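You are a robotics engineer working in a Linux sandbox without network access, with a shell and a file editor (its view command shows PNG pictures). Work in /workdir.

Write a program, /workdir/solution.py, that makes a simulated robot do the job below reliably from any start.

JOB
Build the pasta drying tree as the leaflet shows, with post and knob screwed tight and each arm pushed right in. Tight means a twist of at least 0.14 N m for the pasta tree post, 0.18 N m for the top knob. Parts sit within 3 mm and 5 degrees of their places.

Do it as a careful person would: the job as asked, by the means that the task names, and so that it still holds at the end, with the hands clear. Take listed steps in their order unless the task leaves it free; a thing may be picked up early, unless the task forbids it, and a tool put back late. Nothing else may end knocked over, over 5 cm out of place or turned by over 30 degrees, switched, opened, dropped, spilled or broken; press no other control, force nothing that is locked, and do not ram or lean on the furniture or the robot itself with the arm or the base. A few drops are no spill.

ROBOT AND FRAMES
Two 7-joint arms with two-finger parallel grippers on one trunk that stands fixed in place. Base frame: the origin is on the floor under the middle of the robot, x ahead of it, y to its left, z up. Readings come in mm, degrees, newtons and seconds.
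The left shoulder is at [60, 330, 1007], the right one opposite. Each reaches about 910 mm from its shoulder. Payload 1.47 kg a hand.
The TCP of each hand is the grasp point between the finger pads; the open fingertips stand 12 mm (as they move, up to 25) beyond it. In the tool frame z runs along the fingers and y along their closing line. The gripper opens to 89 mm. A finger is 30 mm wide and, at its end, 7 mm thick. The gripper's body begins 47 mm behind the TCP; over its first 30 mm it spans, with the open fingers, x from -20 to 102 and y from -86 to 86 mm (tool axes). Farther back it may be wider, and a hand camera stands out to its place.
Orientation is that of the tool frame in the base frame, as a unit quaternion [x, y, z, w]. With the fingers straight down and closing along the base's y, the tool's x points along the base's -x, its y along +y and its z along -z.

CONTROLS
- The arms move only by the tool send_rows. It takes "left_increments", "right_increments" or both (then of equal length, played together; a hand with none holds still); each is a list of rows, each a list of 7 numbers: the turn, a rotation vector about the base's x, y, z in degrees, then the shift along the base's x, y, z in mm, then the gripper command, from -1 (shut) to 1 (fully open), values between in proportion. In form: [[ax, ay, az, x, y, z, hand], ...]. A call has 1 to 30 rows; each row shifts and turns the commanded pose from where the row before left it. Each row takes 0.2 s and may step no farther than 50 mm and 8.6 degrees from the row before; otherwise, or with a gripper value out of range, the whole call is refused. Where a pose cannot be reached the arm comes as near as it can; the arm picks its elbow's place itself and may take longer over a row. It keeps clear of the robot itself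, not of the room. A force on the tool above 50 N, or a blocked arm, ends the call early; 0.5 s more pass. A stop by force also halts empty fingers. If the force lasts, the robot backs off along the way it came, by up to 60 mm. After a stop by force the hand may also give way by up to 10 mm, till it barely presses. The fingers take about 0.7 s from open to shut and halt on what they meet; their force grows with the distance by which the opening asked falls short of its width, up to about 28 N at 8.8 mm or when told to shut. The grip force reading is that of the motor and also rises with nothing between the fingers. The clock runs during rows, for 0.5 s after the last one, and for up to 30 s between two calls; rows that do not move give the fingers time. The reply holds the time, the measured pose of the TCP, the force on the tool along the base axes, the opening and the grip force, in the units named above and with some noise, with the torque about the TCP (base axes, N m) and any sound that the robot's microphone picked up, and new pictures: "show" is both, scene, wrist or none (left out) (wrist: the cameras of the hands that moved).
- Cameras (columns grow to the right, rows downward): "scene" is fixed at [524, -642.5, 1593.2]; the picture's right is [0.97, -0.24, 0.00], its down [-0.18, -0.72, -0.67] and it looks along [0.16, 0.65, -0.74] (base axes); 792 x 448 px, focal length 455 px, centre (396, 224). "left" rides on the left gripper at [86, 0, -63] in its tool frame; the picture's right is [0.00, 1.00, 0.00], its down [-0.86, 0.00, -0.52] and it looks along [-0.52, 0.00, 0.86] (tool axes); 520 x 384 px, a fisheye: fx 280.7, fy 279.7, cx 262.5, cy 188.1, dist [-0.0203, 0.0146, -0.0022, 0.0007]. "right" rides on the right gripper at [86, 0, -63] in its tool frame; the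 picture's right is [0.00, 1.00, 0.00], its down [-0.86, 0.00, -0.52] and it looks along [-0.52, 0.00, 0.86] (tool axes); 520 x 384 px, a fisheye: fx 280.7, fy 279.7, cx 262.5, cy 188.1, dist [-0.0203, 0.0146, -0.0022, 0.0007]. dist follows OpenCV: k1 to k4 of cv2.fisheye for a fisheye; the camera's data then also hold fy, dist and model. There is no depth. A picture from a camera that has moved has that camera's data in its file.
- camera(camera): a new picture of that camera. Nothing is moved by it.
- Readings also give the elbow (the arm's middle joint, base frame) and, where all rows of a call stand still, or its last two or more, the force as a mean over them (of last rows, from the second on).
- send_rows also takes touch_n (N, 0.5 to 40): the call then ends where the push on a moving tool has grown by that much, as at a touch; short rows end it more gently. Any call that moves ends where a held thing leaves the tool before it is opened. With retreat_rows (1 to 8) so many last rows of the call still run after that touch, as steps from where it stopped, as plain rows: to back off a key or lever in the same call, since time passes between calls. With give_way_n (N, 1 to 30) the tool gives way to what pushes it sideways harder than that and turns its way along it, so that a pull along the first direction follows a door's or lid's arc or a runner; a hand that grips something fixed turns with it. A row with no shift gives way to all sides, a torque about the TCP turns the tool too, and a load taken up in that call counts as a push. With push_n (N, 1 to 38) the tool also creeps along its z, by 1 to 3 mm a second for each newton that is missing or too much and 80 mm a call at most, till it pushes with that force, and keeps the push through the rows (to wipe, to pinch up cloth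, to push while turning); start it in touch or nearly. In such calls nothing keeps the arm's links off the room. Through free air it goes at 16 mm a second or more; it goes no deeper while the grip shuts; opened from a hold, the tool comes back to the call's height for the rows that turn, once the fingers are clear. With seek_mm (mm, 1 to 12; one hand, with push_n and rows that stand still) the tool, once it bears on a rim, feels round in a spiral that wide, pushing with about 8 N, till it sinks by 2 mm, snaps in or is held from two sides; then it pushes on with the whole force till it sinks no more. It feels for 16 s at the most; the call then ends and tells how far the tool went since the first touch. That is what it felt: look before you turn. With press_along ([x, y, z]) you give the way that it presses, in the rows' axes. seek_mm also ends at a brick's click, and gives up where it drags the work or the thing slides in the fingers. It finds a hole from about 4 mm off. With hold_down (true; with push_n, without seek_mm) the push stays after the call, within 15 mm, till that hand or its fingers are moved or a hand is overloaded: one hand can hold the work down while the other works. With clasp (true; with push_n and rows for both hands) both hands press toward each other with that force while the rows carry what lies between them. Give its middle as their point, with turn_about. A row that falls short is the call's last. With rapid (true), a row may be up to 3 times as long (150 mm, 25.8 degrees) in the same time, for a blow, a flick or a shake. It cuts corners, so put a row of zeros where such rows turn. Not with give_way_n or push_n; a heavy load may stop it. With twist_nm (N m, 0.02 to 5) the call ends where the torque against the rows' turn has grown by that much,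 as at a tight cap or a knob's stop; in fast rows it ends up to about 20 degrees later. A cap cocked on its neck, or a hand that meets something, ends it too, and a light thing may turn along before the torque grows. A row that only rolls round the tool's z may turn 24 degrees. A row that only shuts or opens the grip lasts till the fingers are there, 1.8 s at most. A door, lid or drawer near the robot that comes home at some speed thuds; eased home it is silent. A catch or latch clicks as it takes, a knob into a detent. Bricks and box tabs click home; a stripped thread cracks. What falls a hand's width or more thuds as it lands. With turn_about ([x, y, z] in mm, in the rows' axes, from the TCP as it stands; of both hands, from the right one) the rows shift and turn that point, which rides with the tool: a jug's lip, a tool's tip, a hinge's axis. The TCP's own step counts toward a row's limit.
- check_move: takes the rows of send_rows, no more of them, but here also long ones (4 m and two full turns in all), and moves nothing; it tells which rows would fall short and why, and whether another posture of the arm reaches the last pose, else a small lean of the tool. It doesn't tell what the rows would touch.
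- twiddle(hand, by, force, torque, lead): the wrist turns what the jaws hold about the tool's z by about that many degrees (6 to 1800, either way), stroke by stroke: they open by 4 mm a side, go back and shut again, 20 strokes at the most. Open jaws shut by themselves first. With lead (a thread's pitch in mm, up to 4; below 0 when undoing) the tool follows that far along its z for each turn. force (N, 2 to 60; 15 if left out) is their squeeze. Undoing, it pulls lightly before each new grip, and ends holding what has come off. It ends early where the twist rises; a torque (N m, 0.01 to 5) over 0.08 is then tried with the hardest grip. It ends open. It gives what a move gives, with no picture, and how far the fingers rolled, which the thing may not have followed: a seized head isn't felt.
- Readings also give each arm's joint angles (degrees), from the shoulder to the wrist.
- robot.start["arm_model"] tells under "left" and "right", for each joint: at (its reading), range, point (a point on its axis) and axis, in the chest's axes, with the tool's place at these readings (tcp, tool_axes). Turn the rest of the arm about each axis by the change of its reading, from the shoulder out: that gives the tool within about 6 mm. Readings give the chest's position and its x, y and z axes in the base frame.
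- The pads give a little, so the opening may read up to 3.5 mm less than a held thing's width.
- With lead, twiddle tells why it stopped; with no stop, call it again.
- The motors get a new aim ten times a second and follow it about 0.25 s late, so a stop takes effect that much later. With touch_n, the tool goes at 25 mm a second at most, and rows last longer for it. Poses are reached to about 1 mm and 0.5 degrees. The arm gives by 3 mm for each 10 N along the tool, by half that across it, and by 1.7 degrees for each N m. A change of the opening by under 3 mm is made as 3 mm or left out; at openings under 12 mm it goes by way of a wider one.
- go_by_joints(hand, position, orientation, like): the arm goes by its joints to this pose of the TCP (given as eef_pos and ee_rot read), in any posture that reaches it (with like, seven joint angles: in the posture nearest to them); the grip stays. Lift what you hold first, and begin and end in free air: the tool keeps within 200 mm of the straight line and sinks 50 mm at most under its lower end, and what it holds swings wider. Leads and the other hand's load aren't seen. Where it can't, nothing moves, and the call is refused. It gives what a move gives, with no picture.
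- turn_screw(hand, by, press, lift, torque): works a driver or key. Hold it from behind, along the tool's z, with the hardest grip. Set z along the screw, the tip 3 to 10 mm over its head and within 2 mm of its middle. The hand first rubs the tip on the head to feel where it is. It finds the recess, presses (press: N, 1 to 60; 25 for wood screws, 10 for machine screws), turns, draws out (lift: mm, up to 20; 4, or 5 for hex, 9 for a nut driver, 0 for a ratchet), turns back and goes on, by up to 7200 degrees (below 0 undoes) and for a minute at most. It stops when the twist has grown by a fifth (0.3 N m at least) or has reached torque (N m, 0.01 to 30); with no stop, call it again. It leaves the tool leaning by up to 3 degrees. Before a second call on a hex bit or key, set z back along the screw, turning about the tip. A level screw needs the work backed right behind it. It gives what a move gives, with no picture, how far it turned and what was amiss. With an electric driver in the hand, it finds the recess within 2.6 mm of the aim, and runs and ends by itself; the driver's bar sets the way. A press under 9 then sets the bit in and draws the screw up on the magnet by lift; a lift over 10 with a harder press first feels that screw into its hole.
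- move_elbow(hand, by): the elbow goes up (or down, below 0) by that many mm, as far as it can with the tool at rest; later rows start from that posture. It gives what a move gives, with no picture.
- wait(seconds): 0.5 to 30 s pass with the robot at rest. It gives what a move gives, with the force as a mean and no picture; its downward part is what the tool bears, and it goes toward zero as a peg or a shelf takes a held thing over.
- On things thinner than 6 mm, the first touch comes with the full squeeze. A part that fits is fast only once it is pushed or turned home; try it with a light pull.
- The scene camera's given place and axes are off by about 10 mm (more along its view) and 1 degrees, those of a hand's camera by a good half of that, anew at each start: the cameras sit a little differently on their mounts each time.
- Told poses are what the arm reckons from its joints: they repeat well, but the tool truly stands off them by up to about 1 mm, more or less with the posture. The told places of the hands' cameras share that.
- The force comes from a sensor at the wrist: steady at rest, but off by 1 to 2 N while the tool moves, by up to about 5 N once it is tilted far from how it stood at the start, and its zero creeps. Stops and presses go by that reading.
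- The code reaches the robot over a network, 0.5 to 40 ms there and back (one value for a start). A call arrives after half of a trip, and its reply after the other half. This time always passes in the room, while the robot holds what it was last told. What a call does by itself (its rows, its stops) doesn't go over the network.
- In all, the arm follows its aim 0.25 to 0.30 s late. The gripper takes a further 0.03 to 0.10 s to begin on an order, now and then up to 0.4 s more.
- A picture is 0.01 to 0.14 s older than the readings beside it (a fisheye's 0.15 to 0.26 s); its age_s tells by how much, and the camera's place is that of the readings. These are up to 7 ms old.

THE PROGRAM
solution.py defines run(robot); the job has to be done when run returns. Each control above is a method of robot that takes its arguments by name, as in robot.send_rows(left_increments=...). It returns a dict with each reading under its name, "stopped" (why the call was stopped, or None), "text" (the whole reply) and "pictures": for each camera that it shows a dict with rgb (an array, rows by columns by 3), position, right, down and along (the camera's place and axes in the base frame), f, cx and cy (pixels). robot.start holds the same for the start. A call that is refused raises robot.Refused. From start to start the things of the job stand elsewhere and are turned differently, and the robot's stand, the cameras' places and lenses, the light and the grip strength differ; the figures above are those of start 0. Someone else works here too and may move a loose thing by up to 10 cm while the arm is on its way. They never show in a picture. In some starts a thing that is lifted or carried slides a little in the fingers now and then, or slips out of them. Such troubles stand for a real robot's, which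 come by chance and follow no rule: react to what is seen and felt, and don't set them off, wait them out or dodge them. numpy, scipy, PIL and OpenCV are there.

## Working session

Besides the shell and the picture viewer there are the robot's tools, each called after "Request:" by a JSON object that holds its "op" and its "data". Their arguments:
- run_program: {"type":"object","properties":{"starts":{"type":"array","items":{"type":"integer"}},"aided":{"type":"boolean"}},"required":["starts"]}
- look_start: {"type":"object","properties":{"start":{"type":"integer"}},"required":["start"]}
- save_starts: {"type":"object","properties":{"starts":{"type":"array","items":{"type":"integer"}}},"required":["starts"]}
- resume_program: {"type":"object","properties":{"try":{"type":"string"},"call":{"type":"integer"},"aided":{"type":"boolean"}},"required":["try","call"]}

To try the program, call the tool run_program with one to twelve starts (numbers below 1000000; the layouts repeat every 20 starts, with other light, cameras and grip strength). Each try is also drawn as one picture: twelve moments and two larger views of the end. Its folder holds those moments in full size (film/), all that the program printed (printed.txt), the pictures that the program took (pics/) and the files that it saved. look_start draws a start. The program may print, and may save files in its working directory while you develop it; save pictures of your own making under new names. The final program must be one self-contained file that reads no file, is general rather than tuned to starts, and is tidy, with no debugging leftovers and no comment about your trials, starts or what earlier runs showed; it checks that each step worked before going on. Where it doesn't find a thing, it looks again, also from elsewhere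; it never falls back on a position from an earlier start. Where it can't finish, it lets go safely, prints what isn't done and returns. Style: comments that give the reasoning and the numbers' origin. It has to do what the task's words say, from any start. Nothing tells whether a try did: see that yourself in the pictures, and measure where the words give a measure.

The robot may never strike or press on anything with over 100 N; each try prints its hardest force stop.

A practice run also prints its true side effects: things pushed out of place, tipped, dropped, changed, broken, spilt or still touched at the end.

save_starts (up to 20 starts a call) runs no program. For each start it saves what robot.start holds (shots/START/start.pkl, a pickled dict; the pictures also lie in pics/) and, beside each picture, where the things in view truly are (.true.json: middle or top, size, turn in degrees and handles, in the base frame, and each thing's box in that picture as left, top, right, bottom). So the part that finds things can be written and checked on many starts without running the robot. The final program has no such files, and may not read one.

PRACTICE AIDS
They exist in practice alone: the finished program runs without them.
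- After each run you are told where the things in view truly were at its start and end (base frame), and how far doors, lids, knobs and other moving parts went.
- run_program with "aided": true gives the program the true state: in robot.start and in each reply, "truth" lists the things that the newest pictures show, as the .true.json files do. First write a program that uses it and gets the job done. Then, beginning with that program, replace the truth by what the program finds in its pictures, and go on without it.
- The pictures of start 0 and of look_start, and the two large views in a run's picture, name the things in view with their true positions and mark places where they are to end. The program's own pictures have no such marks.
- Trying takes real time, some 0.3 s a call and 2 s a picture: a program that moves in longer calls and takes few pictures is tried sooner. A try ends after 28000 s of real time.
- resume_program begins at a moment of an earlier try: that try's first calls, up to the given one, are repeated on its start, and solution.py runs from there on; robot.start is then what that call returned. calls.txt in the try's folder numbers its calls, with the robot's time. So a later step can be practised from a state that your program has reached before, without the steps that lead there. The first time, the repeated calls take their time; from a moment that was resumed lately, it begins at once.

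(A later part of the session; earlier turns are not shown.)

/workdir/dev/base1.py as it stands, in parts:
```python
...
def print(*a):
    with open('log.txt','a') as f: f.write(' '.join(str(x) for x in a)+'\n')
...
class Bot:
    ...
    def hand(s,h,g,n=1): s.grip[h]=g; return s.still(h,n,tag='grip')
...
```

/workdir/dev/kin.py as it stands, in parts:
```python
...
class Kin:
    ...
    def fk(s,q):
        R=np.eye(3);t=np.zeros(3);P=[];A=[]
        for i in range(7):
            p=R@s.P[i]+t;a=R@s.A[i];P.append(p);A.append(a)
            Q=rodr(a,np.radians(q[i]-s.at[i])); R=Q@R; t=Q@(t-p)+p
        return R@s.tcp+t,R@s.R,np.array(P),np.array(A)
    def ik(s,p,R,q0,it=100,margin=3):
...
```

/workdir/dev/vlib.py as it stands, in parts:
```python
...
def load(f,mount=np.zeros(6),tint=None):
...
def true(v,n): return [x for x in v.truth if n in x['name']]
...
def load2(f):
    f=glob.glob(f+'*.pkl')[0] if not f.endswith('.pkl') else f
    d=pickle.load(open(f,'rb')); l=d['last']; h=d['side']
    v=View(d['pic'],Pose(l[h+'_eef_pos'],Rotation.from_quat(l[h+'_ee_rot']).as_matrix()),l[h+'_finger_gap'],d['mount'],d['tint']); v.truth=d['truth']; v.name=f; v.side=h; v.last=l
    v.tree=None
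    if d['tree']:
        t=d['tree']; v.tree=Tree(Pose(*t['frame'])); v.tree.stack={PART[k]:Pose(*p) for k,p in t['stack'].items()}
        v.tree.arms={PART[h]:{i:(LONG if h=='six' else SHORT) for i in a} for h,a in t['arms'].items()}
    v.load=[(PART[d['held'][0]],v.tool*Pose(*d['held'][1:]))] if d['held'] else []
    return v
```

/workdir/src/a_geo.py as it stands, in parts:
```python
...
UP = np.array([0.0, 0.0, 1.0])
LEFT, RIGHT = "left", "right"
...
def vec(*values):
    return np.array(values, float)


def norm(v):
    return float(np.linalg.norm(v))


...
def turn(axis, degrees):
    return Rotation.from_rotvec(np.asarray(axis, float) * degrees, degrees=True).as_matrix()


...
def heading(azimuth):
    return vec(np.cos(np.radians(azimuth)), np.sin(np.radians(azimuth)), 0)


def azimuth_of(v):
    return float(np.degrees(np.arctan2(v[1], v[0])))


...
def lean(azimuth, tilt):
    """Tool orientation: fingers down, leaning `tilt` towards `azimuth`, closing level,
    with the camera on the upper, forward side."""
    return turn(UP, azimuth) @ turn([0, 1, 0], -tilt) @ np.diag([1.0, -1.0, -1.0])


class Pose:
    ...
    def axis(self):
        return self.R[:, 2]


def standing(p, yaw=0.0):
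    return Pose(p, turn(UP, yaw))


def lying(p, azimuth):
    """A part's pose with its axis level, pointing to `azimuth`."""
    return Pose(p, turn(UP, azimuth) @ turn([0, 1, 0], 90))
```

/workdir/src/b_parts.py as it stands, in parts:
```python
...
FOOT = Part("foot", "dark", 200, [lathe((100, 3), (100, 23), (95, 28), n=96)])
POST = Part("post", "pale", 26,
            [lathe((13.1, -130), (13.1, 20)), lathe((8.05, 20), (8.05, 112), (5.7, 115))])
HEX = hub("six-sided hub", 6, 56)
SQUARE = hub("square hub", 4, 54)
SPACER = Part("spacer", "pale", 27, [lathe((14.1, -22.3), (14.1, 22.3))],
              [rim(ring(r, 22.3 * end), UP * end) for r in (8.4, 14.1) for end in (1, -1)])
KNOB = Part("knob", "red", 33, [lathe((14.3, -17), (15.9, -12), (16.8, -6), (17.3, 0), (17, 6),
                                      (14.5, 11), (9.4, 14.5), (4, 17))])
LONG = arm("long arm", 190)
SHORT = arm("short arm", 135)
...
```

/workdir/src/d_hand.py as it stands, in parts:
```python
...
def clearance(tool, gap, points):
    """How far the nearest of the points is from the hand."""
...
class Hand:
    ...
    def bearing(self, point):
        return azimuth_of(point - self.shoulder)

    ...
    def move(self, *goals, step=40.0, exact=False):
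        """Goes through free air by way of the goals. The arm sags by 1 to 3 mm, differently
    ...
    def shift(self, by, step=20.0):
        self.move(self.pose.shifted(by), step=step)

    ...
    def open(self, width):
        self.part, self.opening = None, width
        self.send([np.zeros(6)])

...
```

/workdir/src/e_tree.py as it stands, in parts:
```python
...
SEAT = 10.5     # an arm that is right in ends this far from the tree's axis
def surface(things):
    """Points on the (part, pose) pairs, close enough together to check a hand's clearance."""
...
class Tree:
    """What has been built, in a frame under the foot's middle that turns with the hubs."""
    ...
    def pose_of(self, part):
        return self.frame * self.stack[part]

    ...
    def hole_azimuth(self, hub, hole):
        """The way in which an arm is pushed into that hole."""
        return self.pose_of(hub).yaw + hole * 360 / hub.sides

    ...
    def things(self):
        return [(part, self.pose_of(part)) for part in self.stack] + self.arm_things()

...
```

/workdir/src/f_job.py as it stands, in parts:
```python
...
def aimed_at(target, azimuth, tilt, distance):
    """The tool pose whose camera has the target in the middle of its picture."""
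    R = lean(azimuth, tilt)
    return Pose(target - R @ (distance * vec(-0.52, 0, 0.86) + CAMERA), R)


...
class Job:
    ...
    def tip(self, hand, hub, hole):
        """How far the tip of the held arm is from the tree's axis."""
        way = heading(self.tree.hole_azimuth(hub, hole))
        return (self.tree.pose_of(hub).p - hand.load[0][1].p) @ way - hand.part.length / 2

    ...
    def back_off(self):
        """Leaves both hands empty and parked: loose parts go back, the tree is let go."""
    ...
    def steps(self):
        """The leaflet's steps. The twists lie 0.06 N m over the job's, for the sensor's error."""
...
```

```bash
cd /workdir && sed -i "s/v.tree.arms={PART\[h\]:{i:(LONG if h=='six' else SHORT) for i in a} for h,a in t\['arms'\].items()}/v.tree.arms={(PART[h],i) for h,a in t['arms'].items() for i in a}/" dev/vlib.py && cat > dev/dry.py <<'EOF'
# kinematic dry run of the real Job code: python dev/dry.py starts... [v]
import sys,pickle,json,glob,os
sys.path.insert(0,'/workdir/dev')
from kin import Kin
exec(''.join(open(f).read() for f in sorted(glob.glob('/workdir/src/*.py'))))
np.set_printoptions(precision=0,suppress=True,linewidth=200)
exec(os.environ.get('SET',''))
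KEY={FOOT:'foot',POST:'post',HEX:'six',SQUARE:'square',SPACER:'spacer',KNOB:'knob',LONG:'long',SHORT:'short'}
VERB='v' in sys.argv
def who():
    f=sys._getframe(2)
    while f.f_code.co_name in('send','send_rows','move','shift','feel','swing','open','<genexpr>','play'): f=f.f_back
    return f.f_code.co_name
class Fake:
    class Refused(Exception): pass
    def __init__(s,n):
        st=pickle.load(open(f'/workdir/shots/{n}/start.pkl','rb')); s.K={h:Kin(st,h) for h in(LEFT,RIGHT)}
        s.q={h:np.array(st[h+'_joint angles']) for h in s.K}; s.gap={h:88.8 for h in s.K}; s.start=s.read(); s.job=None; s.stat={}
    def read(s):
        r={'stopped':None}
        for h,k in s.K.items():
            x,R,P,A=k.fk(s.q[h]); r.update({h+'_eef_pos':x,h+'_ee_rot':Rotation.from_matrix(R).as_quat(),h+'_joint angles':s.q[h],h+'_finger_gap':s.gap[h]})
        return r
    def note(s,key,v,w,q):
        if key not in s.stat or v<s.stat[key][0]: s.stat[key]=(v,w,q.copy())
    def go_by_joints(s,hand,position,orientation,like):
        s.q[hand],e=s.K[hand].ik(np.array(position),Rotation.from_quat(orientation).as_matrix(),like); assert e<1; return s.read()
    def send_rows(s,turn_about=None,**k):
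        h=LEFT if 'left_increments' in k else RIGHT; kin=s.K[h]; q=s.q[h]; x,R,_,_=kin.fk(q); w=who(); hand=getattr(s.job,h)
        rows=np.array(k[h+'_increments']); P=surface(s.job.tree.things()) if s.job.tree else []
        if hand.opening: s.gap[h]=hand.opening
        c=None if turn_about is None else x+turn_about
        for row in rows:
            if not row[:6].any(): continue
            q0=q; n=2
            for _ in range(n):
                Q=turn(row[:3],1/n); R=Q@R; x=x+row[3:6]/n if c is None else c+Q@(x-c)
                q,e=kin.ik(x,R,q,it=6,margin=0)
            X,_,PP,A=kin.fk(q); Jm=np.vstack([np.cross(A,X-PP).T,200*A.T]); tool=Pose(x,R)
            s.note('err',-e,w,q); s.note('limit',np.minimum(q-kin.rng[:,0],kin.rng[:,1]-q)[[0,1,2,4,5,6]].min(),w,q); s.note('J4',q[3],w,q)
            s.note('sv',np.linalg.svd(Jm)[1][-1],w,q); s.note('speed',-np.abs(q-q0).max(),w,q)
            if len(P):
                s.note('hand',clearance(tool,s.gap[h],P) if w not in('lower','stroke','screw','inspect_','bring_near') else 99,w,q)
                links=np.vstack([np.linspace(PP[3],PP[4],8),np.linspace(PP[4],PP[6],4)])
                s.note('links',np.linalg.norm(links[:,None]-P[::5],axis=2).min()-55,w,q); s.note('linkz',links[:,2].min()-55-740,w,q)
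                if hand.part in(LONG,SHORT) and w not in('push','enter'):
                    rod=(tool*hand.hold)(np.outer(np.linspace(hand.part.low,hand.part.high,25),UP)); s.note('rod',np.linalg.norm(rod[:,None]-P,axis=2).min()-5,w,q)
        s.q[h]=q
        if VERB and rows[:,:6].any(): print('     ',w,h[0],x,q)
        return s.read()
def dry(n,seed=None):
    global find,refit,free_spot
    rob=Fake(n); job=rob.job=Job(rob); tr=json.load(open(f'/workdir/shots/{n}/pics/000_scene.true.json'))['things']; loose={}
    rs=np.random.RandomState(seed or 0)
    for p,k in KEY.items():
        X=[x for x in tr if k in x['name']]
        loose[p]=[lying(x['centre'],x['yaw']+(90 if p is POST else 0)) if p in(POST,LONG,SHORT) else standing(x['centre'],x['yaw']+(90 if p is HEX else 0)) for x in X]
        if not X: return print(n,'lacks',k)
    loose[FOOT][0].p[2]=740
    if loose[POST][0].axis[0]<0: loose[POST][0]=lying(loose[POST][0].p,azimuth_of(-loose[POST][0].axis))
    find=lambda view,kind,count,built: loose[kind]
    refit=lambda view,part,pose:(pose,1)
    gap=(loose[POST][0].p[1]+loose[HEX][0].p[1])/2
    free_spot=lambda *a: vec(max(640,loose[LONG][0].p[0]-80),np.clip(40,gap-35,gap+35),740)
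    Hand.look=lambda s:None
    def shut_on(s,w): s.opening=0; rob.gap[s.side]=w; s.readings.update(rob.read()); return True
    Hand.shut_on=shut_on
    def take(s,hand,part,pose,*a):
        r=take0(s,hand,part,pose,*a); loose[part].remove(pose); return r
    Job.take=take
    def calibrate(s,hand):
        foot=loose[FOOT][0]; hand.move(Pose([560,120*hand.sign,1060],lean(0,31)))
        for azimuth,tilt,distance,aside in ((-35,50,300,(0,70)),(0,20,260,(-40,0)),(35,45,300,(0,-70)),(0,45,230,(20,0))):
            azimuth+=hand.bearing(foot.p); hand.move(aimed_at(standing(foot.p,azimuth)(vec(*aside,28)),azimuth,tilt,distance))
        return foot
    Job.calibrate=calibrate; Job.sight_tree=lambda *a,**k:None; Job.sight_arm=lambda *a:11
    Tree.measure=lambda s,view,part,f:(s.pose_of(part),1)
    def lower(s,hand,z): hand.shift((z-hand.load[0][1].p[2])*UP,step=10)
    Job.lower=lower
    def push(s,hand,hub,hole): hand.shift(heading(s.tree.hole_azimuth(hub,hole))*(s.tip(hand,hub,hole)-SEAT)); return True
    Job.push=push
    done=[0]
    def stroke(s,hand,width,degrees,step,twist):
        if done[0]>1500: return 3
        stroke0(s,hand,width,degrees,step,twist); done[0]+=degrees
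    Job.stroke=stroke
    worst={}
    for name,step,*a in job.steps():
        rob.stat={}; done[0]=0
        if VERB: print('==',name)
        try: job.tried=None; step(*a)
        except Setback as e: print(n,name,'SETBACK',e,rob.q); job.back_off()
        lim=dict(err=-1,limit=20,J4=35,sv=35,speed=-25,hand=8,links=30,linkz=30,rod=6)
        bad=[f'{k} {v:.0f} {w} {q}' for k,(v,w,q) in rob.stat.items() if v<lim[k]]
        if bad: print(n,name,'|',' | '.join(bad))
take0,stroke0=Job.take,Job.stroke
for n in sys.argv[1:]:
    if n!='v': dry(int(n))
EOF
time python dev/dry.py 0 6 8
```

```text
0 finding the foot | err -5 calibrate [-141.  -33.  175.   85.   -4.   38.   11.] | limit 0 calibrate [-138.  -32.  175.   89.  -14.   32.   27.] | sv 12 calibrate [-144.  -25.  173.  110.  103.   -4.  -95.] | speed -44 calibrate [-144.  -25.  173.  110.  103.   -4.  -95.]
0 the post on the foot | limit 5 rise [-141.  -20.  170.  116.   76.   -4.  -67.] | sv 8 set_post [-40.   5.  42. 139. -38.  -5.  34.] | speed -62 set_post [ 22.   6. -16. 145. -16. -19.  17.] | linkz 3 set_post [ 30.  57. -11. 117.   3. -82.   9.]
0 the post tight SETBACK the left hand fell short of its aim {'left': array([-138.,  -88.,  175.,   19.,  103.,  -76.,  -75.]), 'right': array([-128.,   38.,  121.,  124.,  -37.,   49.,    8.])}
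0 the post tight | err -29 screw [-138.  -88.  175.   19.  103.  -76.  -75.] | limit 0 screw [-167.    6.  175.  141.  -20.  -22.   17.] | J4 15 rise [-138.  -84.  175.   15.  105.  -77.  -83.] | sv 0 rise [-138.  -70.  175.   26.  103.  -77.  -86.] | speed -31 screw [-167.    6.  175.  141.  -20.  -22.   17.] | hand 0 rise [-138.  -87.  175.   15.  104.  -77.  -80.]
0 the tree in reach SETBACK the post isn't seen at its new place {'left': array([ 18.,  16., -26., 131., -70., -61.,  37.]), 'right': array([-128.,   38.,  121.,  124.,  -37.,   49.,    8.])}
0 the tree in reach | err -2 inspect [  6.  -4.  29. 134.  54. -10. -46.] | sv 4 inspect [  6.  -4.  29. 134.  54. -10. -46.] | speed -50 inspect [  6.  -4.  29. 134.  54. -10. -46.]
0 the six-sided hub on the post | limit 9 lower [-133.  -28.  166.  115.    1.  -18.    7.] | sv 8 thread [-98.  -1. 127. 128. -22.  -5.  22.] | speed -31 take [-48.   8.  71. 135.  11.   0. -22.]
0 the spacer on the post | limit 1 inspect [-140.   -3.  174.  134.   -1.  -19.    1.] | sv 14 inspect [-109.   -7.  146.  121.   33.   -2.  -28.] | speed -34 inspect [-140.   -3.  174.  134.   -1.  -19.    1.]
0 the square hub on the post | limit 1 rise [-140.    3.  174.  141.    1.  -28.   -1.] | sv 21 park [-141.   13.  167.  146.   -5.  -17.    2.]
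0 the knob on the post | limit 0 inspect [-141.   -3.  175.  134.   -1.  -19.    1.] | sv 14 inspect [-109.   -7.  147.  121.   33.   -2.  -27.] | speed -33 inspect [-141.   -3.  175.  134.   -1.  -19.    1.]
0 the knob tight | limit 0 rise [-141.    3.  175.  141.    1.  -28.   -1.] | sv 7 inspect [-105.    2.  135.  131.  -24.   -6.   21.]
0 long arm 1 | limit 0 park [-175.   18.  157.  126.    4.   41.  -21.] | sv 22 park [-129.   14.  160.  146.   16.  -17.  -16.]
0 long arm 2 | sv 16 come_down [-81.   4.  83. 107. -11.  43.  -3.]
0 long arm 3 SETBACK the left hand fell short of its aim {'left': array([-175.,  -17.,  175.,  112., -132.,   12.,  175.]), 'right': array([-128.,   38.,  121.,  124.,  -37.,   49.,    8.])}
0 long arm 3 | err -182 add_arm [-175.  -17.  175.  112. -132.   12.  175.] | limit 0 come_down [-157.   22.  175.  137.  -57.   14.  128.] | sv 20 come_down [-95.   7.  92. 108.  -1.  42.   6.] | speed -33 put_back [-175.   -4.  172.  121.  -26.    4.   56.]
0 long arm 4 SETBACK the left hand fell short of its aim {'left': array([-175.,  -17.,  175.,  112., -132.,   12.,  175.]), 'right': array([-128.,   38.,  121.,  124.,  -37.,   49.,    8.])}
0 long arm 4 | err -182 add_arm [-175.  -17.  175.  112. -132.   12.  175.] | limit 0 come_down [-160.   22.  175.  139.  -46.   12.  112.] | sv 21 put_back [-175.   -4.  171.  121.  -22.    4.   52.] | speed -36 put_back [-175.   -4.  171.  121.  -22.    4.   52.]
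0 long arm 5 SETBACK the left hand fell short of its aim {'left': array([-175.,  -17.,  175.,  112., -132.,   12.,  175.]), 'right': array([-128.,   38.,  121.,  124.,  -37.,   49.,    8.])}
0 long arm 5 | err -182 add_arm [-175.  -17.  175.  112. -132.   12.  175.] | limit 0 come_down [-161.   23.  175.  139.  -47.   11.  114.] | sv 20 put_back [-175.   -4.  171.  121.  -18.    3.   47.] | speed -39 put_back [-175.   -4.  171.  121.  -18.    3.   47.]
0 long arm 6 SETBACK the left hand fell short of its aim {'left': array([-175.,  -17.,  175.,  112., -132.,   12.,  175.]), 'right': array([-128.,   38.,  121.,  124.,  -37.,   49.,    8.])}
0 long arm 6 | err -182 add_arm [-175.  -17.  175.  112. -132.   12.  175.] | limit 0 come_down [-162.   23.  175.  140.  -48.   11.  116.] | sv 20 put_back [-175.   -4.  171.  121.  -14.    3.   42.] | speed -42 put_back [-175.   -4.  171.  121.  -14.    3.   42.]
0 short arm 1 | limit 14 take [-146.  -31.  161.  123.   25.    4.   -5.] | sv 29 take [-108.   -1.  119.  128.  -25.   13.   33.]
0 short arm 2 | limit 13 take [-149.  -31.  162.  123.   35.    4.  -18.] | sv 15 push [-123.  -31.  153.   89.  -99.   -2.   37.]
0 short arm 3 | err -25 come_down [-98. -24. 154.  89. -55.  74. 175.] | limit 0 come_down [-105.  -22.  164.   83.  -58.   81.  175.] | sv 22 take [-99.   4. 103. 130. -24.  12.  23.] | speed -36 take [-107.   -7.  113.  131.   12.   10.   -4.]
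0 short arm 4 | err -1 rise [-156.   -8.  167.  131.   66.   -6.  -58.] | limit 1 rise [-60. -28. 104. 105. -41.  58. 174.] | sv 7 rise [-156.   -8.  167.  131.   66.   -6.  -58.] | speed -51 take [-162.  -15.  174.  122.  103.   -6.  -94.]
6 finding the foot | err -4 calibrate [-161.  -24.  175.   99.   21.   31.  -31.] | limit 0 calibrate [-153.  -24.  175.   99.   -5.   32.   12.] | sv 12 calibrate [-147.  -28.  175.  108.   81.   -4.  -74.]
6 the post on the foot | err -25 set_post [-148.  -24.  175.  125.   18.  -24.   -3.] | limit 0 set_post [-148.  -24.  175.  125.   18.  -24.   -3.] | sv 20 set_post [-140.  -22.  169.  120.   43.  -11.  -23.] | speed -25 set_post [-140.  -22.  169.  120.   43.  -11.  -23.] | linkz 2 lower [-145.  -72.  175.   77.    2.  -59.    4.]
6 the post tight SETBACK the right hand fell short of its aim {'left': array([-128.,   38.,  121.,  124.,  -37.,   49.,    8.]), 'right': array([-175.,  -87.,  169.,   22.,  -90.,  -75.,   74.])}
6 the post tight | err -605 park [-175. -116.  139.   -3. -130.  -95.  175.] | limit 0 park [-152.   -3.  175.  129.  -16.  -16.   15.] | J4 -3 park [-175.  -82.  162.   -3.  -96.  -79.  119.] | sv 0 rise [-174.  -71.  167.   26.  -91.  -78.   85.] | speed -43 park [-111.   10.  125.  132.  -44.   -5.   36.] | hand 0 rise [-175.  -86.  168.   17.  -91.  -76.   79.] | links 21 park [-175. -113.  114.   -3. -175.  -95.  173.] | linkz -87 park [-175. -116.  134.   -3. -138.  -95.  175.]
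6 the tree in reach SETBACK the post isn't seen at its new place {'left': array([-128.,   38.,  121.,  124.,  -37.,   49.,    8.]), 'right': array([ 100.,   -2.,  -58.,  131., -110.,   40.,  129.])}
6 the tree in reach | err -36 inspect [  66.   -9.  -38.  123. -175.    5.  175.] | limit 0 inspect [  -8.   -5.   37.  130. -175.   16.  175.] | sv 12 inspect [-21.   4.  40. 122. -85.  -3.  80.] | speed -84 inspect [ -34.    2.   60.  118. -165.    2.  164.]
6 the six-sided hub on the post | sv 7 inspect [ 11.   7.  10. 121. -44. -10.  38.] | speed -38 inspect [ 49.   5. -26. 133. -15. -22.  14.]
6 the spacer on the post | sv 14 inspect [-50.   5.  73. 125. -43.  -2.  36.]
6 the square hub on the post | err -10 inspect [  13.   -7.   15.  127. -175.   10.  175.] | limit 0 park [ -53.   12.   35.   85. -175.  -56.  158.] | sv 17 inspect [ -27.   -3.   53.  118. -162.    1.  166.] | speed -61 inspect [ -27.   -3.   53.  118. -162.    1.  166.]
6 the knob on the post | err -3 park [  23.  -11.    1.  122. -175.   -2.  175.] | limit 0 rise [  13.   -8.   15.  124. -175.    6.  175.] | sv 13 inspect [-50.   5.  73. 125. -43.  -2.  36.]
6 the knob tight | err -195 inspect [-164.   10.  175.  150.   -5.  -23.    6.] | limit 0 park [ -52.   12.   34.   85. -175.  -56.  158.] | sv 10 inspect [-128.    6.  149.  133.  -47.   -6.   41.] | speed -42 inspect [-164.   10.  175.  150.   -5.  -23.    6.]
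6 long arm 1 | limit 0 rise [-147.    4.  175.  147.    1.  -33.   -1.] | sv 24 park [-147.   12.  171.  148.   -2.  -22.    0.]
6 long arm 2 | sv 30 survey [-98.   1. 107. 108.  -5.  49.  11.]
6 long arm 3 | limit 18 park [-157.   22.  141.  126.   -7.   41.  -13.] | sv 29 come_down [-110.    8.  127.  124.   20.    9.  -69.]
6 long arm 4 SETBACK the left hand fell short of its aim {'left': array([-165.,  -23.,  175.,  105., -119.,   18.,  175.]), 'right': array([-128.,   38.,  121.,  124.,  -37.,   49.,    8.])}
6 long arm 4 | err -140 add_arm [-165.  -23.  175.  105. -119.   18.  175.] | limit 0 park [-175.   26.  166.  139.   13.   27.  -41.] | sv 30 survey [-98.   1. 107. 108.  -5.  49.  11.] | speed -25 put_back [-170.  -13.  175.  109.  -26.   11.   61.]
6 long arm 5 SETBACK the left hand fell short of its aim {'left': array([-165.,  -23.,  175.,  105., -119.,   18.,  175.]), 'right': array([-128.,   38.,  121.,  124.,  -37.,   49.,    8.])}
6 long arm 5 | err -140 add_arm [-165.  -23.  175.  105. -119.   18.  175.] | limit 0 come_down [-123.    8.  164.  127.  -86.   36.  175.] | sv 30 survey [-98.   1. 107. 108.  -5.  49.  11.] | speed -27 put_back [-171.  -12.  175.  110.  -23.   10.   58.]
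6 long arm 6 SETBACK the left hand fell short of its aim {'left': array([-165.,  -23.,  175.,  105., -119.,   18.,  175.]), 'right': array([-128.,   38.,  121.,  124.,  -37.,   49.,    8.])}
6 long arm 6 | err -140 add_arm [-165.  -23.  175.  105. -119.   18.  175.] | limit 0 come_down [-129.    8.  169.  128.  -86.   35.  175.] | sv 30 put_back [-171.  -12.  175.  110.  -43.    8.   83.] | speed -29 put_back [-172.  -12.  175.  111.  -20.   10.   54.]
6 short arm 2 | limit 11 push [-135.  -25.  164.   90. -144.   -3.   75.] | sv 13 add_arm [-103.   -0.  131.  117. -129.   -0.   53.]
6 short arm 3 | err -46 add_arm [-92. -11. 123. 118. -72.  46. 175.] | limit 0 come_down [-105.  -10.  160.   99.  -62.   75.  175.] | sv 26 rise [ -97.    7.  130.  122. -103.    7.   24.]
6 short arm 4 | limit 2 rise [-47. -27.  85. 117. -44.  49. 173.] | sv 19 rise [-46.  29.  26. 116. -60.  -8.  35.]
8 finding the foot | err -5 calibrate [-137.  -26.  175.   97.   -5.   33.   12.] | limit 0 calibrate [-134.  -25.  175.  100.  -17.   28.   29.] | sv 15 calibrate [-130.  -30.  174.  107.   76.   -4.  -68.]
8 the post on the foot | err -10 set_post [-137.  -45.  157.  145.    5.  -95.   16.] | limit 0 set_post [-137.  -45.  157.  145.    5.  -95.   16.] | sv 3 set_post [-122.   -1.  133.  144.   19.   -6.  -10.] | speed -43 rise [-34.  -3.  58. 135.  17.   2. -14.] | linkz 5 lower [-140.  -57.  159.  122.    6.  -86.   17.]
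8 the post tight | err -23 screw [-174.   15.  175.  148.  -37.  -21.   30.] | limit 0 park [-175.   27.  170.  142.   15.   23.  -25.] | sv 3 stroke [-85. -79. 117. 113.  89. -14.   0.] | speed -42 screw [-96. -61. 130. 122.  55. -34.  17.]
8 the tree in reach | err -50 park [-165.   28.  175.  150.   44.    1.  -42.] | limit 0 park [-165.   28.  175.  150.   44.    1.  -42.] | sv 7 inspect [-121.    3.  135.  127.  -91.   -6.   85.] | speed -57 inspect [ -97.   12.  119.  128. -148.    6.  138.]
8 the six-sided hub on the post | err -8 park [-175.   14.  171.  123. -140.  -24.  131.] | limit 0 park [-175.   14.  171.  123. -140.  -24.  131.] | sv 9 thread [-106.   -1.  135.  128.  -24.   -5.   24.] | speed -29 park [-171.   16.  169.  129. -125.  -18.  115.]
8 the spacer on the post | err -9 inspect [-142.   -3.  175.  134.   -1.  -19.    1.] | limit 0 park [-175.   21.  161.  131.    6.   37.  -21.] | sv 13 inspect [-115.   -6.  152.  121.   28.   -2.  -24.] | speed -29 inspect [-142.   -3.  175.  134.   -1.  -19.    1.]
8 the square hub on the post | limit 0 rise [-141.   -0.  175.  142.   -0.  -32.    0.] | sv 21 park [-142.   13.  167.  146.   -6.  -17.    4.]
8 the knob on the post | err -9 inspect [-142.   -3.  175.  134.   -1.  -19.    1.] | limit 0 inspect [-142.   -3.  175.  134.   -1.  -19.    1.] | sv 13 inspect [-115.   -6.  152.  121.   28.   -2.  -24.] | speed -29 inspect [-142.   -3.  175.  134.   -1.  -19.    1.]
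8 the knob tight | limit 0 rise [-141.   -0.  175.  142.   -0.  -32.    0.] | sv 6 inspect [-104.    2.  135.  131.  -23.   -6.   20.]
8 long arm 1 | err -1 park [-175.   21.  161.  131.    6.   37.  -21.] | limit 0 park [-175.   21.  161.  131.    6.   37.  -21.] | sv 22 park [-126.   14.  158.  145.   19.  -17.  -19.] | speed -29 take [-62.  14.  59. 120. -34.  15.  25.]
8 long arm 2 | sv 28 come_down [-74.   4.  76. 107. -12.  43.   0.]
8 long arm 3 | sv 21 come_down [-87.   6.  83. 107.  -0.  42.   7.] | speed -29 come_down [-82. -12.  73. 112.  29.  42.  -5.]
8 long arm 5 | sv 20 rise [-51.  29.  27. 118. -58.  -9.  32.]
8 long arm 6 | limit 4 add_arm [-128.   19.  171.  133.  -51.   42.   74.] | sv 23 rise [-53.  34.  26. 116. -55. -11.  24.]
8 short arm 1 | limit 4 rise [-128.   20.  171.  132.  -50.   43.   73.] | sv 28 take [-117.   -4.  128.  131.  -11.   10.   19.]
8 short arm 2 | limit 12 take [-150.  -30.  163.  124.   43.    4.  -28.] | sv 15 push [-123.  -31.  153.   89.  -98.   -2.   36.]
8 short arm 3 | err -26 come_down [-99. -24. 156.  89. -56.  75. 175.] | limit 0 come_down [-107.  -22.  166.   83.  -59.   81.  175.] | sv 21 take [-104.   -5.  109.  132.   15.   10.  -11.] | speed -38 take [-104.   -5.  109.  132.   15.   10.  -11.]
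8 short arm 4 | limit 1 rise [-61. -28. 105. 105. -41.  58. 174.] | sv 7 rise [-30.   7.  23. 136. -43.  -8.  34.] | speed -49 rise [-76.   6.  72. 136. -31.  -3.  22.]
real	0m20.983s
user	0m20.073s
sys	0m1.052s
```

```bash
cd /workdir && sed -i "s/Tree.measure=lambda s,view,part,f:(s.pose_of(part),1)/Tree.measure=lambda s,view,part,f:(s.pose_of(part),1); Tree.locate=lambda *a,**k:True/; s/stroke0(s,hand,width,degrees,step,twist); done\[0\]+=degrees/stroke0(s,hand,width,degrees,step,twist); done[0]+=degrees/; s/linkz=30/linkz=0/" dev/dry.py && SET="POSTURE=vec(0,0,0,110,0,70,0)" python dev/dry.py 0 6 8 | cut -c1-330
```

```text
0 finding the foot | sv 17 calibrate [ 31.  24. -21. 120. -56. -15.  55.] | speed -26 calibrate [  1.   2.  15. 125.  34.  16. -40.]
0 the post on the foot | limit 7 set_post [ -6.  50.  30. 134.  -6. -88. -22.] | sv 6 set_post [ -2.   3.  13. 141.  17.  -5. -12.]
0 the post tight SETBACK the left hand fell short of its aim {'left': array([ 175.,  -91., -104.,   52.,   26.,  -95.,  -73.]), 'right': array([ -5., -17., -14., 126.,   9.,  42., -25.])}
0 the post tight | err -267 screw [ 175.  -92. -101.   52.   23.  -95.  -75.] | limit 0 screw [ 175.  -60. -133.  108.   26.  -69.  -47.] | sv 8 park [  9. -12. -10. 138. -69. -15.  59.] | speed -44 park [ 53. -26. -50. 140. -66.   3.  46.] | links -5 screw [ 175.  -92. -101.   52.   23.  -95.  -74.]
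0 the tree in reach SETBACK the post isn't seen at its new place {'left': array([-26.,  15.,  21., 133., -73., -50.,  31.]), 'right': array([ -5., -17., -14., 126.,   9.,  42., -25.])}
0 the tree in reach | limit 7 park [ -34.   10.   11.   86. -168.  -56.  152.] | sv 9 inspect [ -3.  -5.  25. 140. -14. -11.  15.] | speed -29 inspect [-23. -16.  52. 152.   8. -31.   8.]
0 the six-sided hub on the post | err -4 inspect [ -12.    0.   46.  125. -175.   15.  175.] | limit 0 inspect [ -12.    0.   46.  125. -175.   15.  175.] | sv 7 thread [ -4.   1.  32. 127. -30.  -4.  28.] | speed -60 inspect [   9.   11.   21.  106. -136.   -1.  131.]
0 the spacer on the post | err -7 rise [  -2.   -4.   36.  120. -175.    7.  175.] | limit 0 rise [ -10.   -2.   44.  123. -175.   11.  175.] | sv 12 inspect [ 13.   5.  19. 122. -18.  -3.  15.] | speed -33 inspect [ 46.   3. -13. 134.  -3. -19.   3.]
0 the square hub on the post | err -5 inspect [  21.   -2.   13.  122. -175.    9.  175.] | limit 0 inspect [  21.   -2.   13.  122. -175.    9.  175.] | sv 20 inspect [  19.    2.   12.  115. -145.    3.  146.] | speed -49 inspect [  19.    2.   12.  115. -145.    3.  146.]
0 the knob on the post | err -2 park [  31.   -7.   -1.  118. -175.   -2.  175.] | limit 0 park [  31.   -7.   -1.  118. -175.   -2.  175.] | sv 12 inspect [ 13.   5.  19. 122. -18.  -3.  15.] | speed -33 inspect [ 46.   3. -13. 134.  -3. -19.   3.]
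0 the knob tight | sv 4 inspect [ 26.  -2.   8. 132.   4.  -7.  -3.]
0 long arm 1 | sv 20 park [ 31. -13.  -8. 146. -17. -17.  14.]
0 long arm 4 | err -102 add_arm [  89.   14.  -56.  125.  122.   32. -175.] | limit 0 come_down [  43.  -17.  -30.  134.   73.   35. -175.] | speed -30 add_arm [ 106.   44.  -82.  127.  129.   56. -175.]
0 long arm 5 | limit 3 rise [ 107.   69. -114.  143.  121.   96. -172.] | sv 17 rise [ -32.   28.   24.  110.   96.   -0. -112.]
0 long arm 6 | sv 23 take [ -30.   32.   18.  107.   99.    5. -117.]
0 short arm 2 | sv 17 come_down [ -9. -13.  40. 128. -56.  -3. -12.]
0 short arm 3 | err -55 add_arm [ 29.  16.  16. 106. -78.  64. 175.] | limit 0 come_down [ 15.  23.  57.  91. -80.  92. 175.] | sv 26 park [-19. -19.  46. 136. -49.  -2.   1.]
0 short arm 4 | limit 1 rise [ 86.  13. -31. 103. -61.  72. 174.] | sv 8 rise [  4.   2.  -3. 137.  -6.  -4.   6.]
6 finding the foot | sv 26 rise [ 14.  23.   1. 117. -32.  -6.  28.] | speed -29 calibrate [ 20.  27.  -6. 117. -31. -10.  29.]
6 the post on the foot | sv 18 set_post [ 45.  23. -33. 118. -55. -11.  70.] | speed -31 set_post [ 45.  23. -33. 118. -55. -11.  70.]
6 the post tight | err -337 stroke [175. -96. -94.  44.  16. -95. -79.] | limit 0 stroke [ 175.  -61. -135.  102.   23.  -63.  -47.] | sv 4 park [ 83.   4. -74. 120. -83. -16.  80.] | speed -42 screw [ 71. -11. -50. 134.  45. -14. -47.] | links 20 stroke [ 175.  -93. -100.   47.   23.  -95.  -76.]
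6 the tree in reach | err -6 inspect [  22.   -4.    6.  130. -175.   16.  175.] | limit 0 inspect [  22.   -4.    6.  130. -175.   16.  175.] | sv 8 inspect [ 29.   3. -11. 123. -77.  -6.  75.] | speed -96 inspect [  17.    1.   10.  118. -170.    2.  170.]
6 the six-sided hub on the post | err -2 park [  26.  -11.   -2.  122. -175.   -2.  175.] | limit 0 park [  26.  -11.   -2.  122. -175.   -2.  175.] | sv 9 thread [  5.   2.  27. 126.  28.  -4. -28.]
6 the spacer on the post | sv 8 inspect [ 20.   1.   8. 128.  -1.  -4.   1.] | speed -30 park [ 40. -21. -33. 143. -60.  -6.  46.]
6 the square hub on the post | err -5 inspect [  40.   -7.  -12.  127. -175.   10.  175.] | limit 0 inspect [  40.   -7.  -12.  127. -175.   10.  175.] | sv 19 inspect [  28.   -1.   -7.  121. -101.    2.  104.] | speed -51 inspect [  32.   -2.   -7.  119. -152.    2.  153.]
6 the knob on the post | limit 0 park [  39.  -12.  -19.  121. -175.   -8.  173.] | sv 8 inspect [ 20.   1.   8. 128.  -1.  -4.   1.]
6 the knob tight | sv 10 inspect [ 27.  -6.   3. 137.   7.  -7.  -6.]
6 long arm 1 | sv 24 park [ 34. -12. -10. 148.  -1. -22.  -1.]
6 long arm 3 | err -88 add_arm [  50.   13.  -13.  117.  120.   23. -175.] | limit 0 come_down [  11.   -8.    8.  128.   85.   35. -175.] | sv 34 come_down [ -0.  -4.  17. 122.  42.  12. -85.] | speed -30 add_arm [  95.   31.  -61.  114.  126.   36. -175.]
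6 long arm 4 | err -8 come_down [-40. -26.  70. 131. -68.  11. 175.] | limit 0 come_down [-40. -26.  70. 131. -68.  11. 175.]
6 long arm 5 | limit 3 rise [-59. -39.  74. 135. -59. -11. 172.] | sv 26 park [-11. -19.  25. 139. -51.   2. 126.]
6 long arm 6 | sv 33 rise [-12.  19.   7. 114.   4.   3.  -8.]
6 short arm 2 | sv 18 come_down [ -0. -14.  25. 141. -32. -13. -42.]
6 short arm 3 | err -57 add_arm [ 23.  13.  11. 112. -82.  55. 175.] | limit 0 come_down [ 11.   6.  44. 105. -70.  74. 175.] | sv 32 park [-22. -16.  56. 140.   6. -12. -61.]
6 short arm 4 | limit 1 rise [ 54.   1.  -3. 114. -69.  70. 174.] | sv 13 take [-40.  31.  38. 113.  73. -10. -90.]
8 finding the foot | sv 13 calibrate [  41.   15.  -26.  121. -111.   -3.  116.] | speed -35 calibrate [   7.   17.    8.  115. -146.   -4.  140.]
8 the post on the foot | err -13 set_post [ 10.  43.  12. 145.  -3. -95.  -8.] | limit 0 set_post [ 10.  43.  12. 145.  -3. -95.  -8.] | sv 3 set_post [ -2.   1.   9. 144.  -1.  -6.   5.]
8 the post tight | err -4 stroke [ 17.  76. -41.  60. -63. -95.  56.] | limit 0 stroke [ 17.  75. -40.  61. -64. -95.  56.] | sv 3 stroke [ 95.  78. -63. 113.  89. -14.  -1.] | speed -42 screw [ 84.  61. -50. 122.  55. -34.  17.]
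8 the tree in reach | sv 9 inspect [  2.  -5.  21. 140.  -8. -11.   9.] | speed -30 park [  5. -27.  10. 148.  60.   4. -55.]
8 the six-sided hub on the post | err -4 inspect [ -10.    0.   44.  125. -175.   15.  175.] | limit 0 inspect [ -10.    0.   44.  125. -175.   15.  175.] | sv 7 thread [ -2.   1.  29. 127. -31.  -4.  30.] | speed -61 inspect [  10.   11.   19.  106. -137.   -1.  132.]
8 the spacer on the post | err -7 rise [  -2.   -3.   35.  120. -175.    7.  175.] | limit 0 rise [  -8.   -2.   42.  123. -175.   11.  175.] | sv 13 inspect [  9.   6.  22. 122. -22.  -3.  18.] | speed -41 inspect [ 50.   3. -17. 134.  -5. -19.   5.]
8 the square hub on the post | err -6 inspect [  14.   -2.   20.  122. -175.    9.  175.] | limit 0 inspect [  14.   -2.   20.  122. -175.    9.  175.] | sv 17 take [ 27.  42. -16. 100. -93.  -0. 109.] | speed -48 inspect [  12.    2.   19.  115. -144.    3.  145.]
8 the knob on the post | err -3 park [  28.   -7.    2.  118. -175.   -2.  175.] | limit 0 rise [  14.   -3.   19.  119. -175.    6.  175.] | sv 13 inspect [ 10.   6.  21. 122. -21.  -3.  18.] | speed -39 inspect [ 49.   3. -16. 134.  -4. -19.   4.]
8 the knob tight | sv 4 inspect [ 26.  -1.   9. 132.   4.  -7.  -3.]
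8 long arm 1 | sv 20 park [ 31. -13.  -8. 145. -18. -17.  14.]
8 long arm 2 | sv 35 take [ -2.   7.  -4. 121.  11.  12. -13.]
8 long arm 4 | err -86 add_arm [  89.    6.  -60.  130.  115.   31. -175.] | limit 0 come_down [  49.  -18.  -35.  134.   71.   33. -175.] | speed -36 add_arm [ 112.   54.  -90.  131.  131.   64. -175.]
8 long arm 5 | limit 3 rise [ 107.   70. -114.  144.  122.   96. -172.] | sv 14 rise [-35.  25.  27. 113.  83.  -3. -95.] | speed -26 take [ -25.   32.   15.  106.  117.    1. -129.]
8 long arm 6 | sv 21 rise [ -30.   28.   16.  109.   94.    3. -108.]
8 short arm 1 | sv 31 take [ -5.   3.  15. 130. -24.  12.  28.]
8 short arm 2 | sv 19 come_down [-13. -14.  44. 129. -50.  -4. -17.]
8 short arm 3 | err -56 add_arm [ 22.  17.  24. 106. -80.  66. 175.] | limit 0 come_down [ 13.  25.  61.  91. -82.  93. 175.] | sv 28 take [ -3.   2.   7. 132.  -3.   9.   4.]
8 short arm 4 | limit 1 rise [ 77.  12. -20. 102. -63.  74. 174.] | sv 9 rise [-29.   6.  35. 137.  32.  -8. -32.]
```

```bash
cd /workdir && wc -l src/* && cat src/a_geo.py src/b_parts.py
```

```text
   98 src/a_geo.py
   92 src/b_parts.py
  353 src/c_view.py
  164 src/d_hand.py
   84 src/e_tree.py
  584 src/f_job.py
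 1375 total
from contextlib import suppress

import cv2
import numpy as np
from scipy.spatial import ConvexHull
from scipy.spatial.transform import Rotation

UP = np.array([0.0, 0.0, 1.0])
LEFT, RIGHT = "left", "right"


# ---------------------------------------------------------------- geometry

def vec(*values):
    return np.array(values, float)


def norm(v):
    return float(np.linalg.norm(v))


def unit(v):
    return np.asarray(v, float) / np.linalg.norm(v, axis=-1, keepdims=True)


def turn(axis, degrees):
    return Rotation.from_rotvec(np.asarray(axis, float) * degrees, degrees=True).as_matrix()


def turn_between(R_from, R_to):
    """Rotation vector (degrees, base axes) that takes one orientation to the other."""
    return Rotation.from_matrix(R_to @ R_from.T).as_rotvec(degrees=True)


def heading(azimuth):
    return vec(np.cos(np.radians(azimuth)), np.sin(np.radians(azimuth)), 0)


def azimuth_of(v):
    return float(np.degrees(np.arctan2(v[1], v[0])))


def wrap(angle, period=360.0):
    return (angle + period / 2) % period - period / 2


def at_height(p, z):
    return vec(p[0], p[1], z)


def lean(azimuth, tilt):
    """Tool orientation: fingers down, leaning `tilt` towards `azimuth`, closing level,
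    with the camera on the upper, forward side."""
    return turn(UP, azimuth) @ turn([0, 1, 0], -tilt) @ np.diag([1.0, -1.0, -1.0])


class Pose:
    def __init__(self, p, R=np.eye(3)):
        self.p, self.R = np.array(p, float), np.array(R, float)

    def __call__(self, points):
        return np.asarray(points, float) @ self.R.T + self.p

    def __mul__(self, other):
        return Pose(self(other.p), self.R @ other.R)

    def inverse(self):
        return Pose(-self.p @ self.R, self.R.T)

    def shifted(self, by):
        return Pose(self.p + by, self.R)

    def nudged(self, twist):
        """Shifted by twist[:3] (mm) and turned about its origin by twist[3:] (degrees)."""
        return Pose(self.p + twist[:3], turn(twist[3:], 1) @ self.R)

    def swung(self, centre, degrees):
        """Turned about the vertical line through `centre`."""
        R = turn(UP, degrees)
        return Pose(centre + R @ (self.p - centre), R @ self.R)

    @property
    def yaw(self):
        return azimuth_of(self.R[:, 0])

    @property
    def axis(self):
        return self.R[:, 2]


def standing(p, yaw=0.0):
    return Pose(p, turn(UP, yaw))


def lying(p, azimuth):
    """A part's pose with its axis level, pointing to `azimuth`."""
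    return Pose(p, turn(UP, azimuth) @ turn([0, 1, 0], 90))


# ---------------------------------------------------------------- the parts
# Sizes (mm) were measured on the parts. A part is a few convex solids, each given by its corners,
# about its own z axis, and marks: rims and creases with the normals of the faces they lie on.

def ring(radius, z, n=48, phase=0.0):
    a = np.radians(phase + np.arange(n) * 360 / n)
    return np.column_stack([radius * np.cos(a), radius * np.sin(a), np.full(n, float(z))])


def lathe(*profile, n=32):
    return np.vstack([ring(radius, z, n) for radius, z in profile])


def box(xs, ys, zs):
    return np.array([(x, y, z) for x in xs for y in ys for z in zs], float)


def rim(points, *normals):
    return np.vstack([points, points[:1]]), np.array(normals)


class Part:
    def __init__(self, name, colour, width, solids, marks=(), sides=0):
        self.name, self.colour, self.width = name, colour, width
        self.solids, self.marks, self.sides = solids, list(marks), sides
        self.faces = [np.unique(ConvexHull(s).equations.round(4), axis=0) for s in solids]
        heights = np.vstack(solids)[:, 2]
        self.low, self.high = heights.min(), heights.max()
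        self.length = self.high - self.low

    def hides(self, eye, points, grown):
        """Which points lie in or behind the part, grown by that much (all in its own frame)."""
        hidden = np.zeros(len(points), bool)
        for faces in self.faces:
            start = faces[:, :3] @ eye + faces[:, 3] - grown
            end = points @ faces[:, :3].T + faces[:, 3] - grown
            share = start / (start - end + 1e-12)
            enters = np.where(start > 0, np.where(end < 0, share, 2), 0).max(1)
            leaves = np.where((start < 0) & (end > 0), share, 1).min(1)
            hidden |= enters < leaves
        return hidden


def hub(name, sides, width):
    """A prism 26 high with a bore of 17 and a hole of 10.5 in each side; x goes through a hole."""
    radius = width / 2 / np.cos(np.pi / sides)
    top, bottom = (ring(radius, z, sides, -180 / sides) for z in (13, -13))
    marks = [rim(ring(8.5, 13), UP), rim(ring(8.5, -13), -UP)]
    for i in range(sides):
        face, before = heading(i * 360 / sides), heading((i - 1) * 360 / sides)
        marks += [rim(lying(face * width / 2, i * 360 / sides)(ring(5.25, 0, 24)), face),
                  (top[[i, (i + 1) % sides]], np.array([face, UP])),
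                  (np.array([top[i], bottom[i]]), np.array([face, before]))]
    return Part(name, "dark", width, [np.vstack([top, bottom])], marks, sides)


def arm(name, length):
    return Part(name, "pale", 10, [lathe((5.05, -length / 2), (5.05, length / 2), n=24)])


FOOT = Part("foot", "dark", 200, [lathe((100, 3), (100, 23), (95, 28), n=96)])
POST = Part("post", "pale", 26,
            [lathe((13.1, -130), (13.1, 20)), lathe((8.05, 20), (8.05, 112), (5.7, 115))])
HEX = hub("six-sided hub", 6, 56)
SQUARE = hub("square hub", 4, 54)
SPACER = Part("spacer", "pale", 27, [lathe((14.1, -22.3), (14.1, 22.3))],
              [rim(ring(r, 22.3 * end), UP * end) for r in (8.4, 14.1) for end in (1, -1)])
KNOB = Part("knob", "red", 33, [lathe((14.3, -17), (15.9, -12), (16.8, -6), (17.3, 0), (17, 6),
                                      (14.5, 11), (9.4, 14.5), (4, 17))])
LONG = arm("long arm", 190)
SHORT = arm("short arm", 135)

TABLE_Z, TRAY_Z = 740.0, 744.0
# Heights of the parts' origins in the finished tree: the foot is 28 thick, the post's shoulder
# is 150 above it, and the hubs (26), the spacer (45) and the knob (34) are stacked on that.
TREE_Z = {FOOT: TABLE_Z, POST: 898.0, HEX: 931.0, SPACER: 966.5, SQUARE: 1002.0, KNOB: 1032.0}


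def finger_tip(gap):
    """How far the fingertips stand beyond the TCP: they swing on links 57 long."""
    return np.sqrt(57 ** 2 - (gap / 2 - 8) ** 2) - 32


def gripper_boxes(gap):
    """Pad, knuckle and links of the finger on the +y side, as (xs, ys, zs) in the tool frame."""
    y, z = gap / 2, finger_tip(gap)
    return [((-15, 15), (y, y + 8), (z - 52, z)),
            ((-11, 11), (y, y + 15), (z - 60, z - 18)),
            ((-19, 19), (0.7 * y, y + 22), (z - 85, z - 48)),
            ((-12, 12), (y, y + 45), (z - 90, z - 60))]
```

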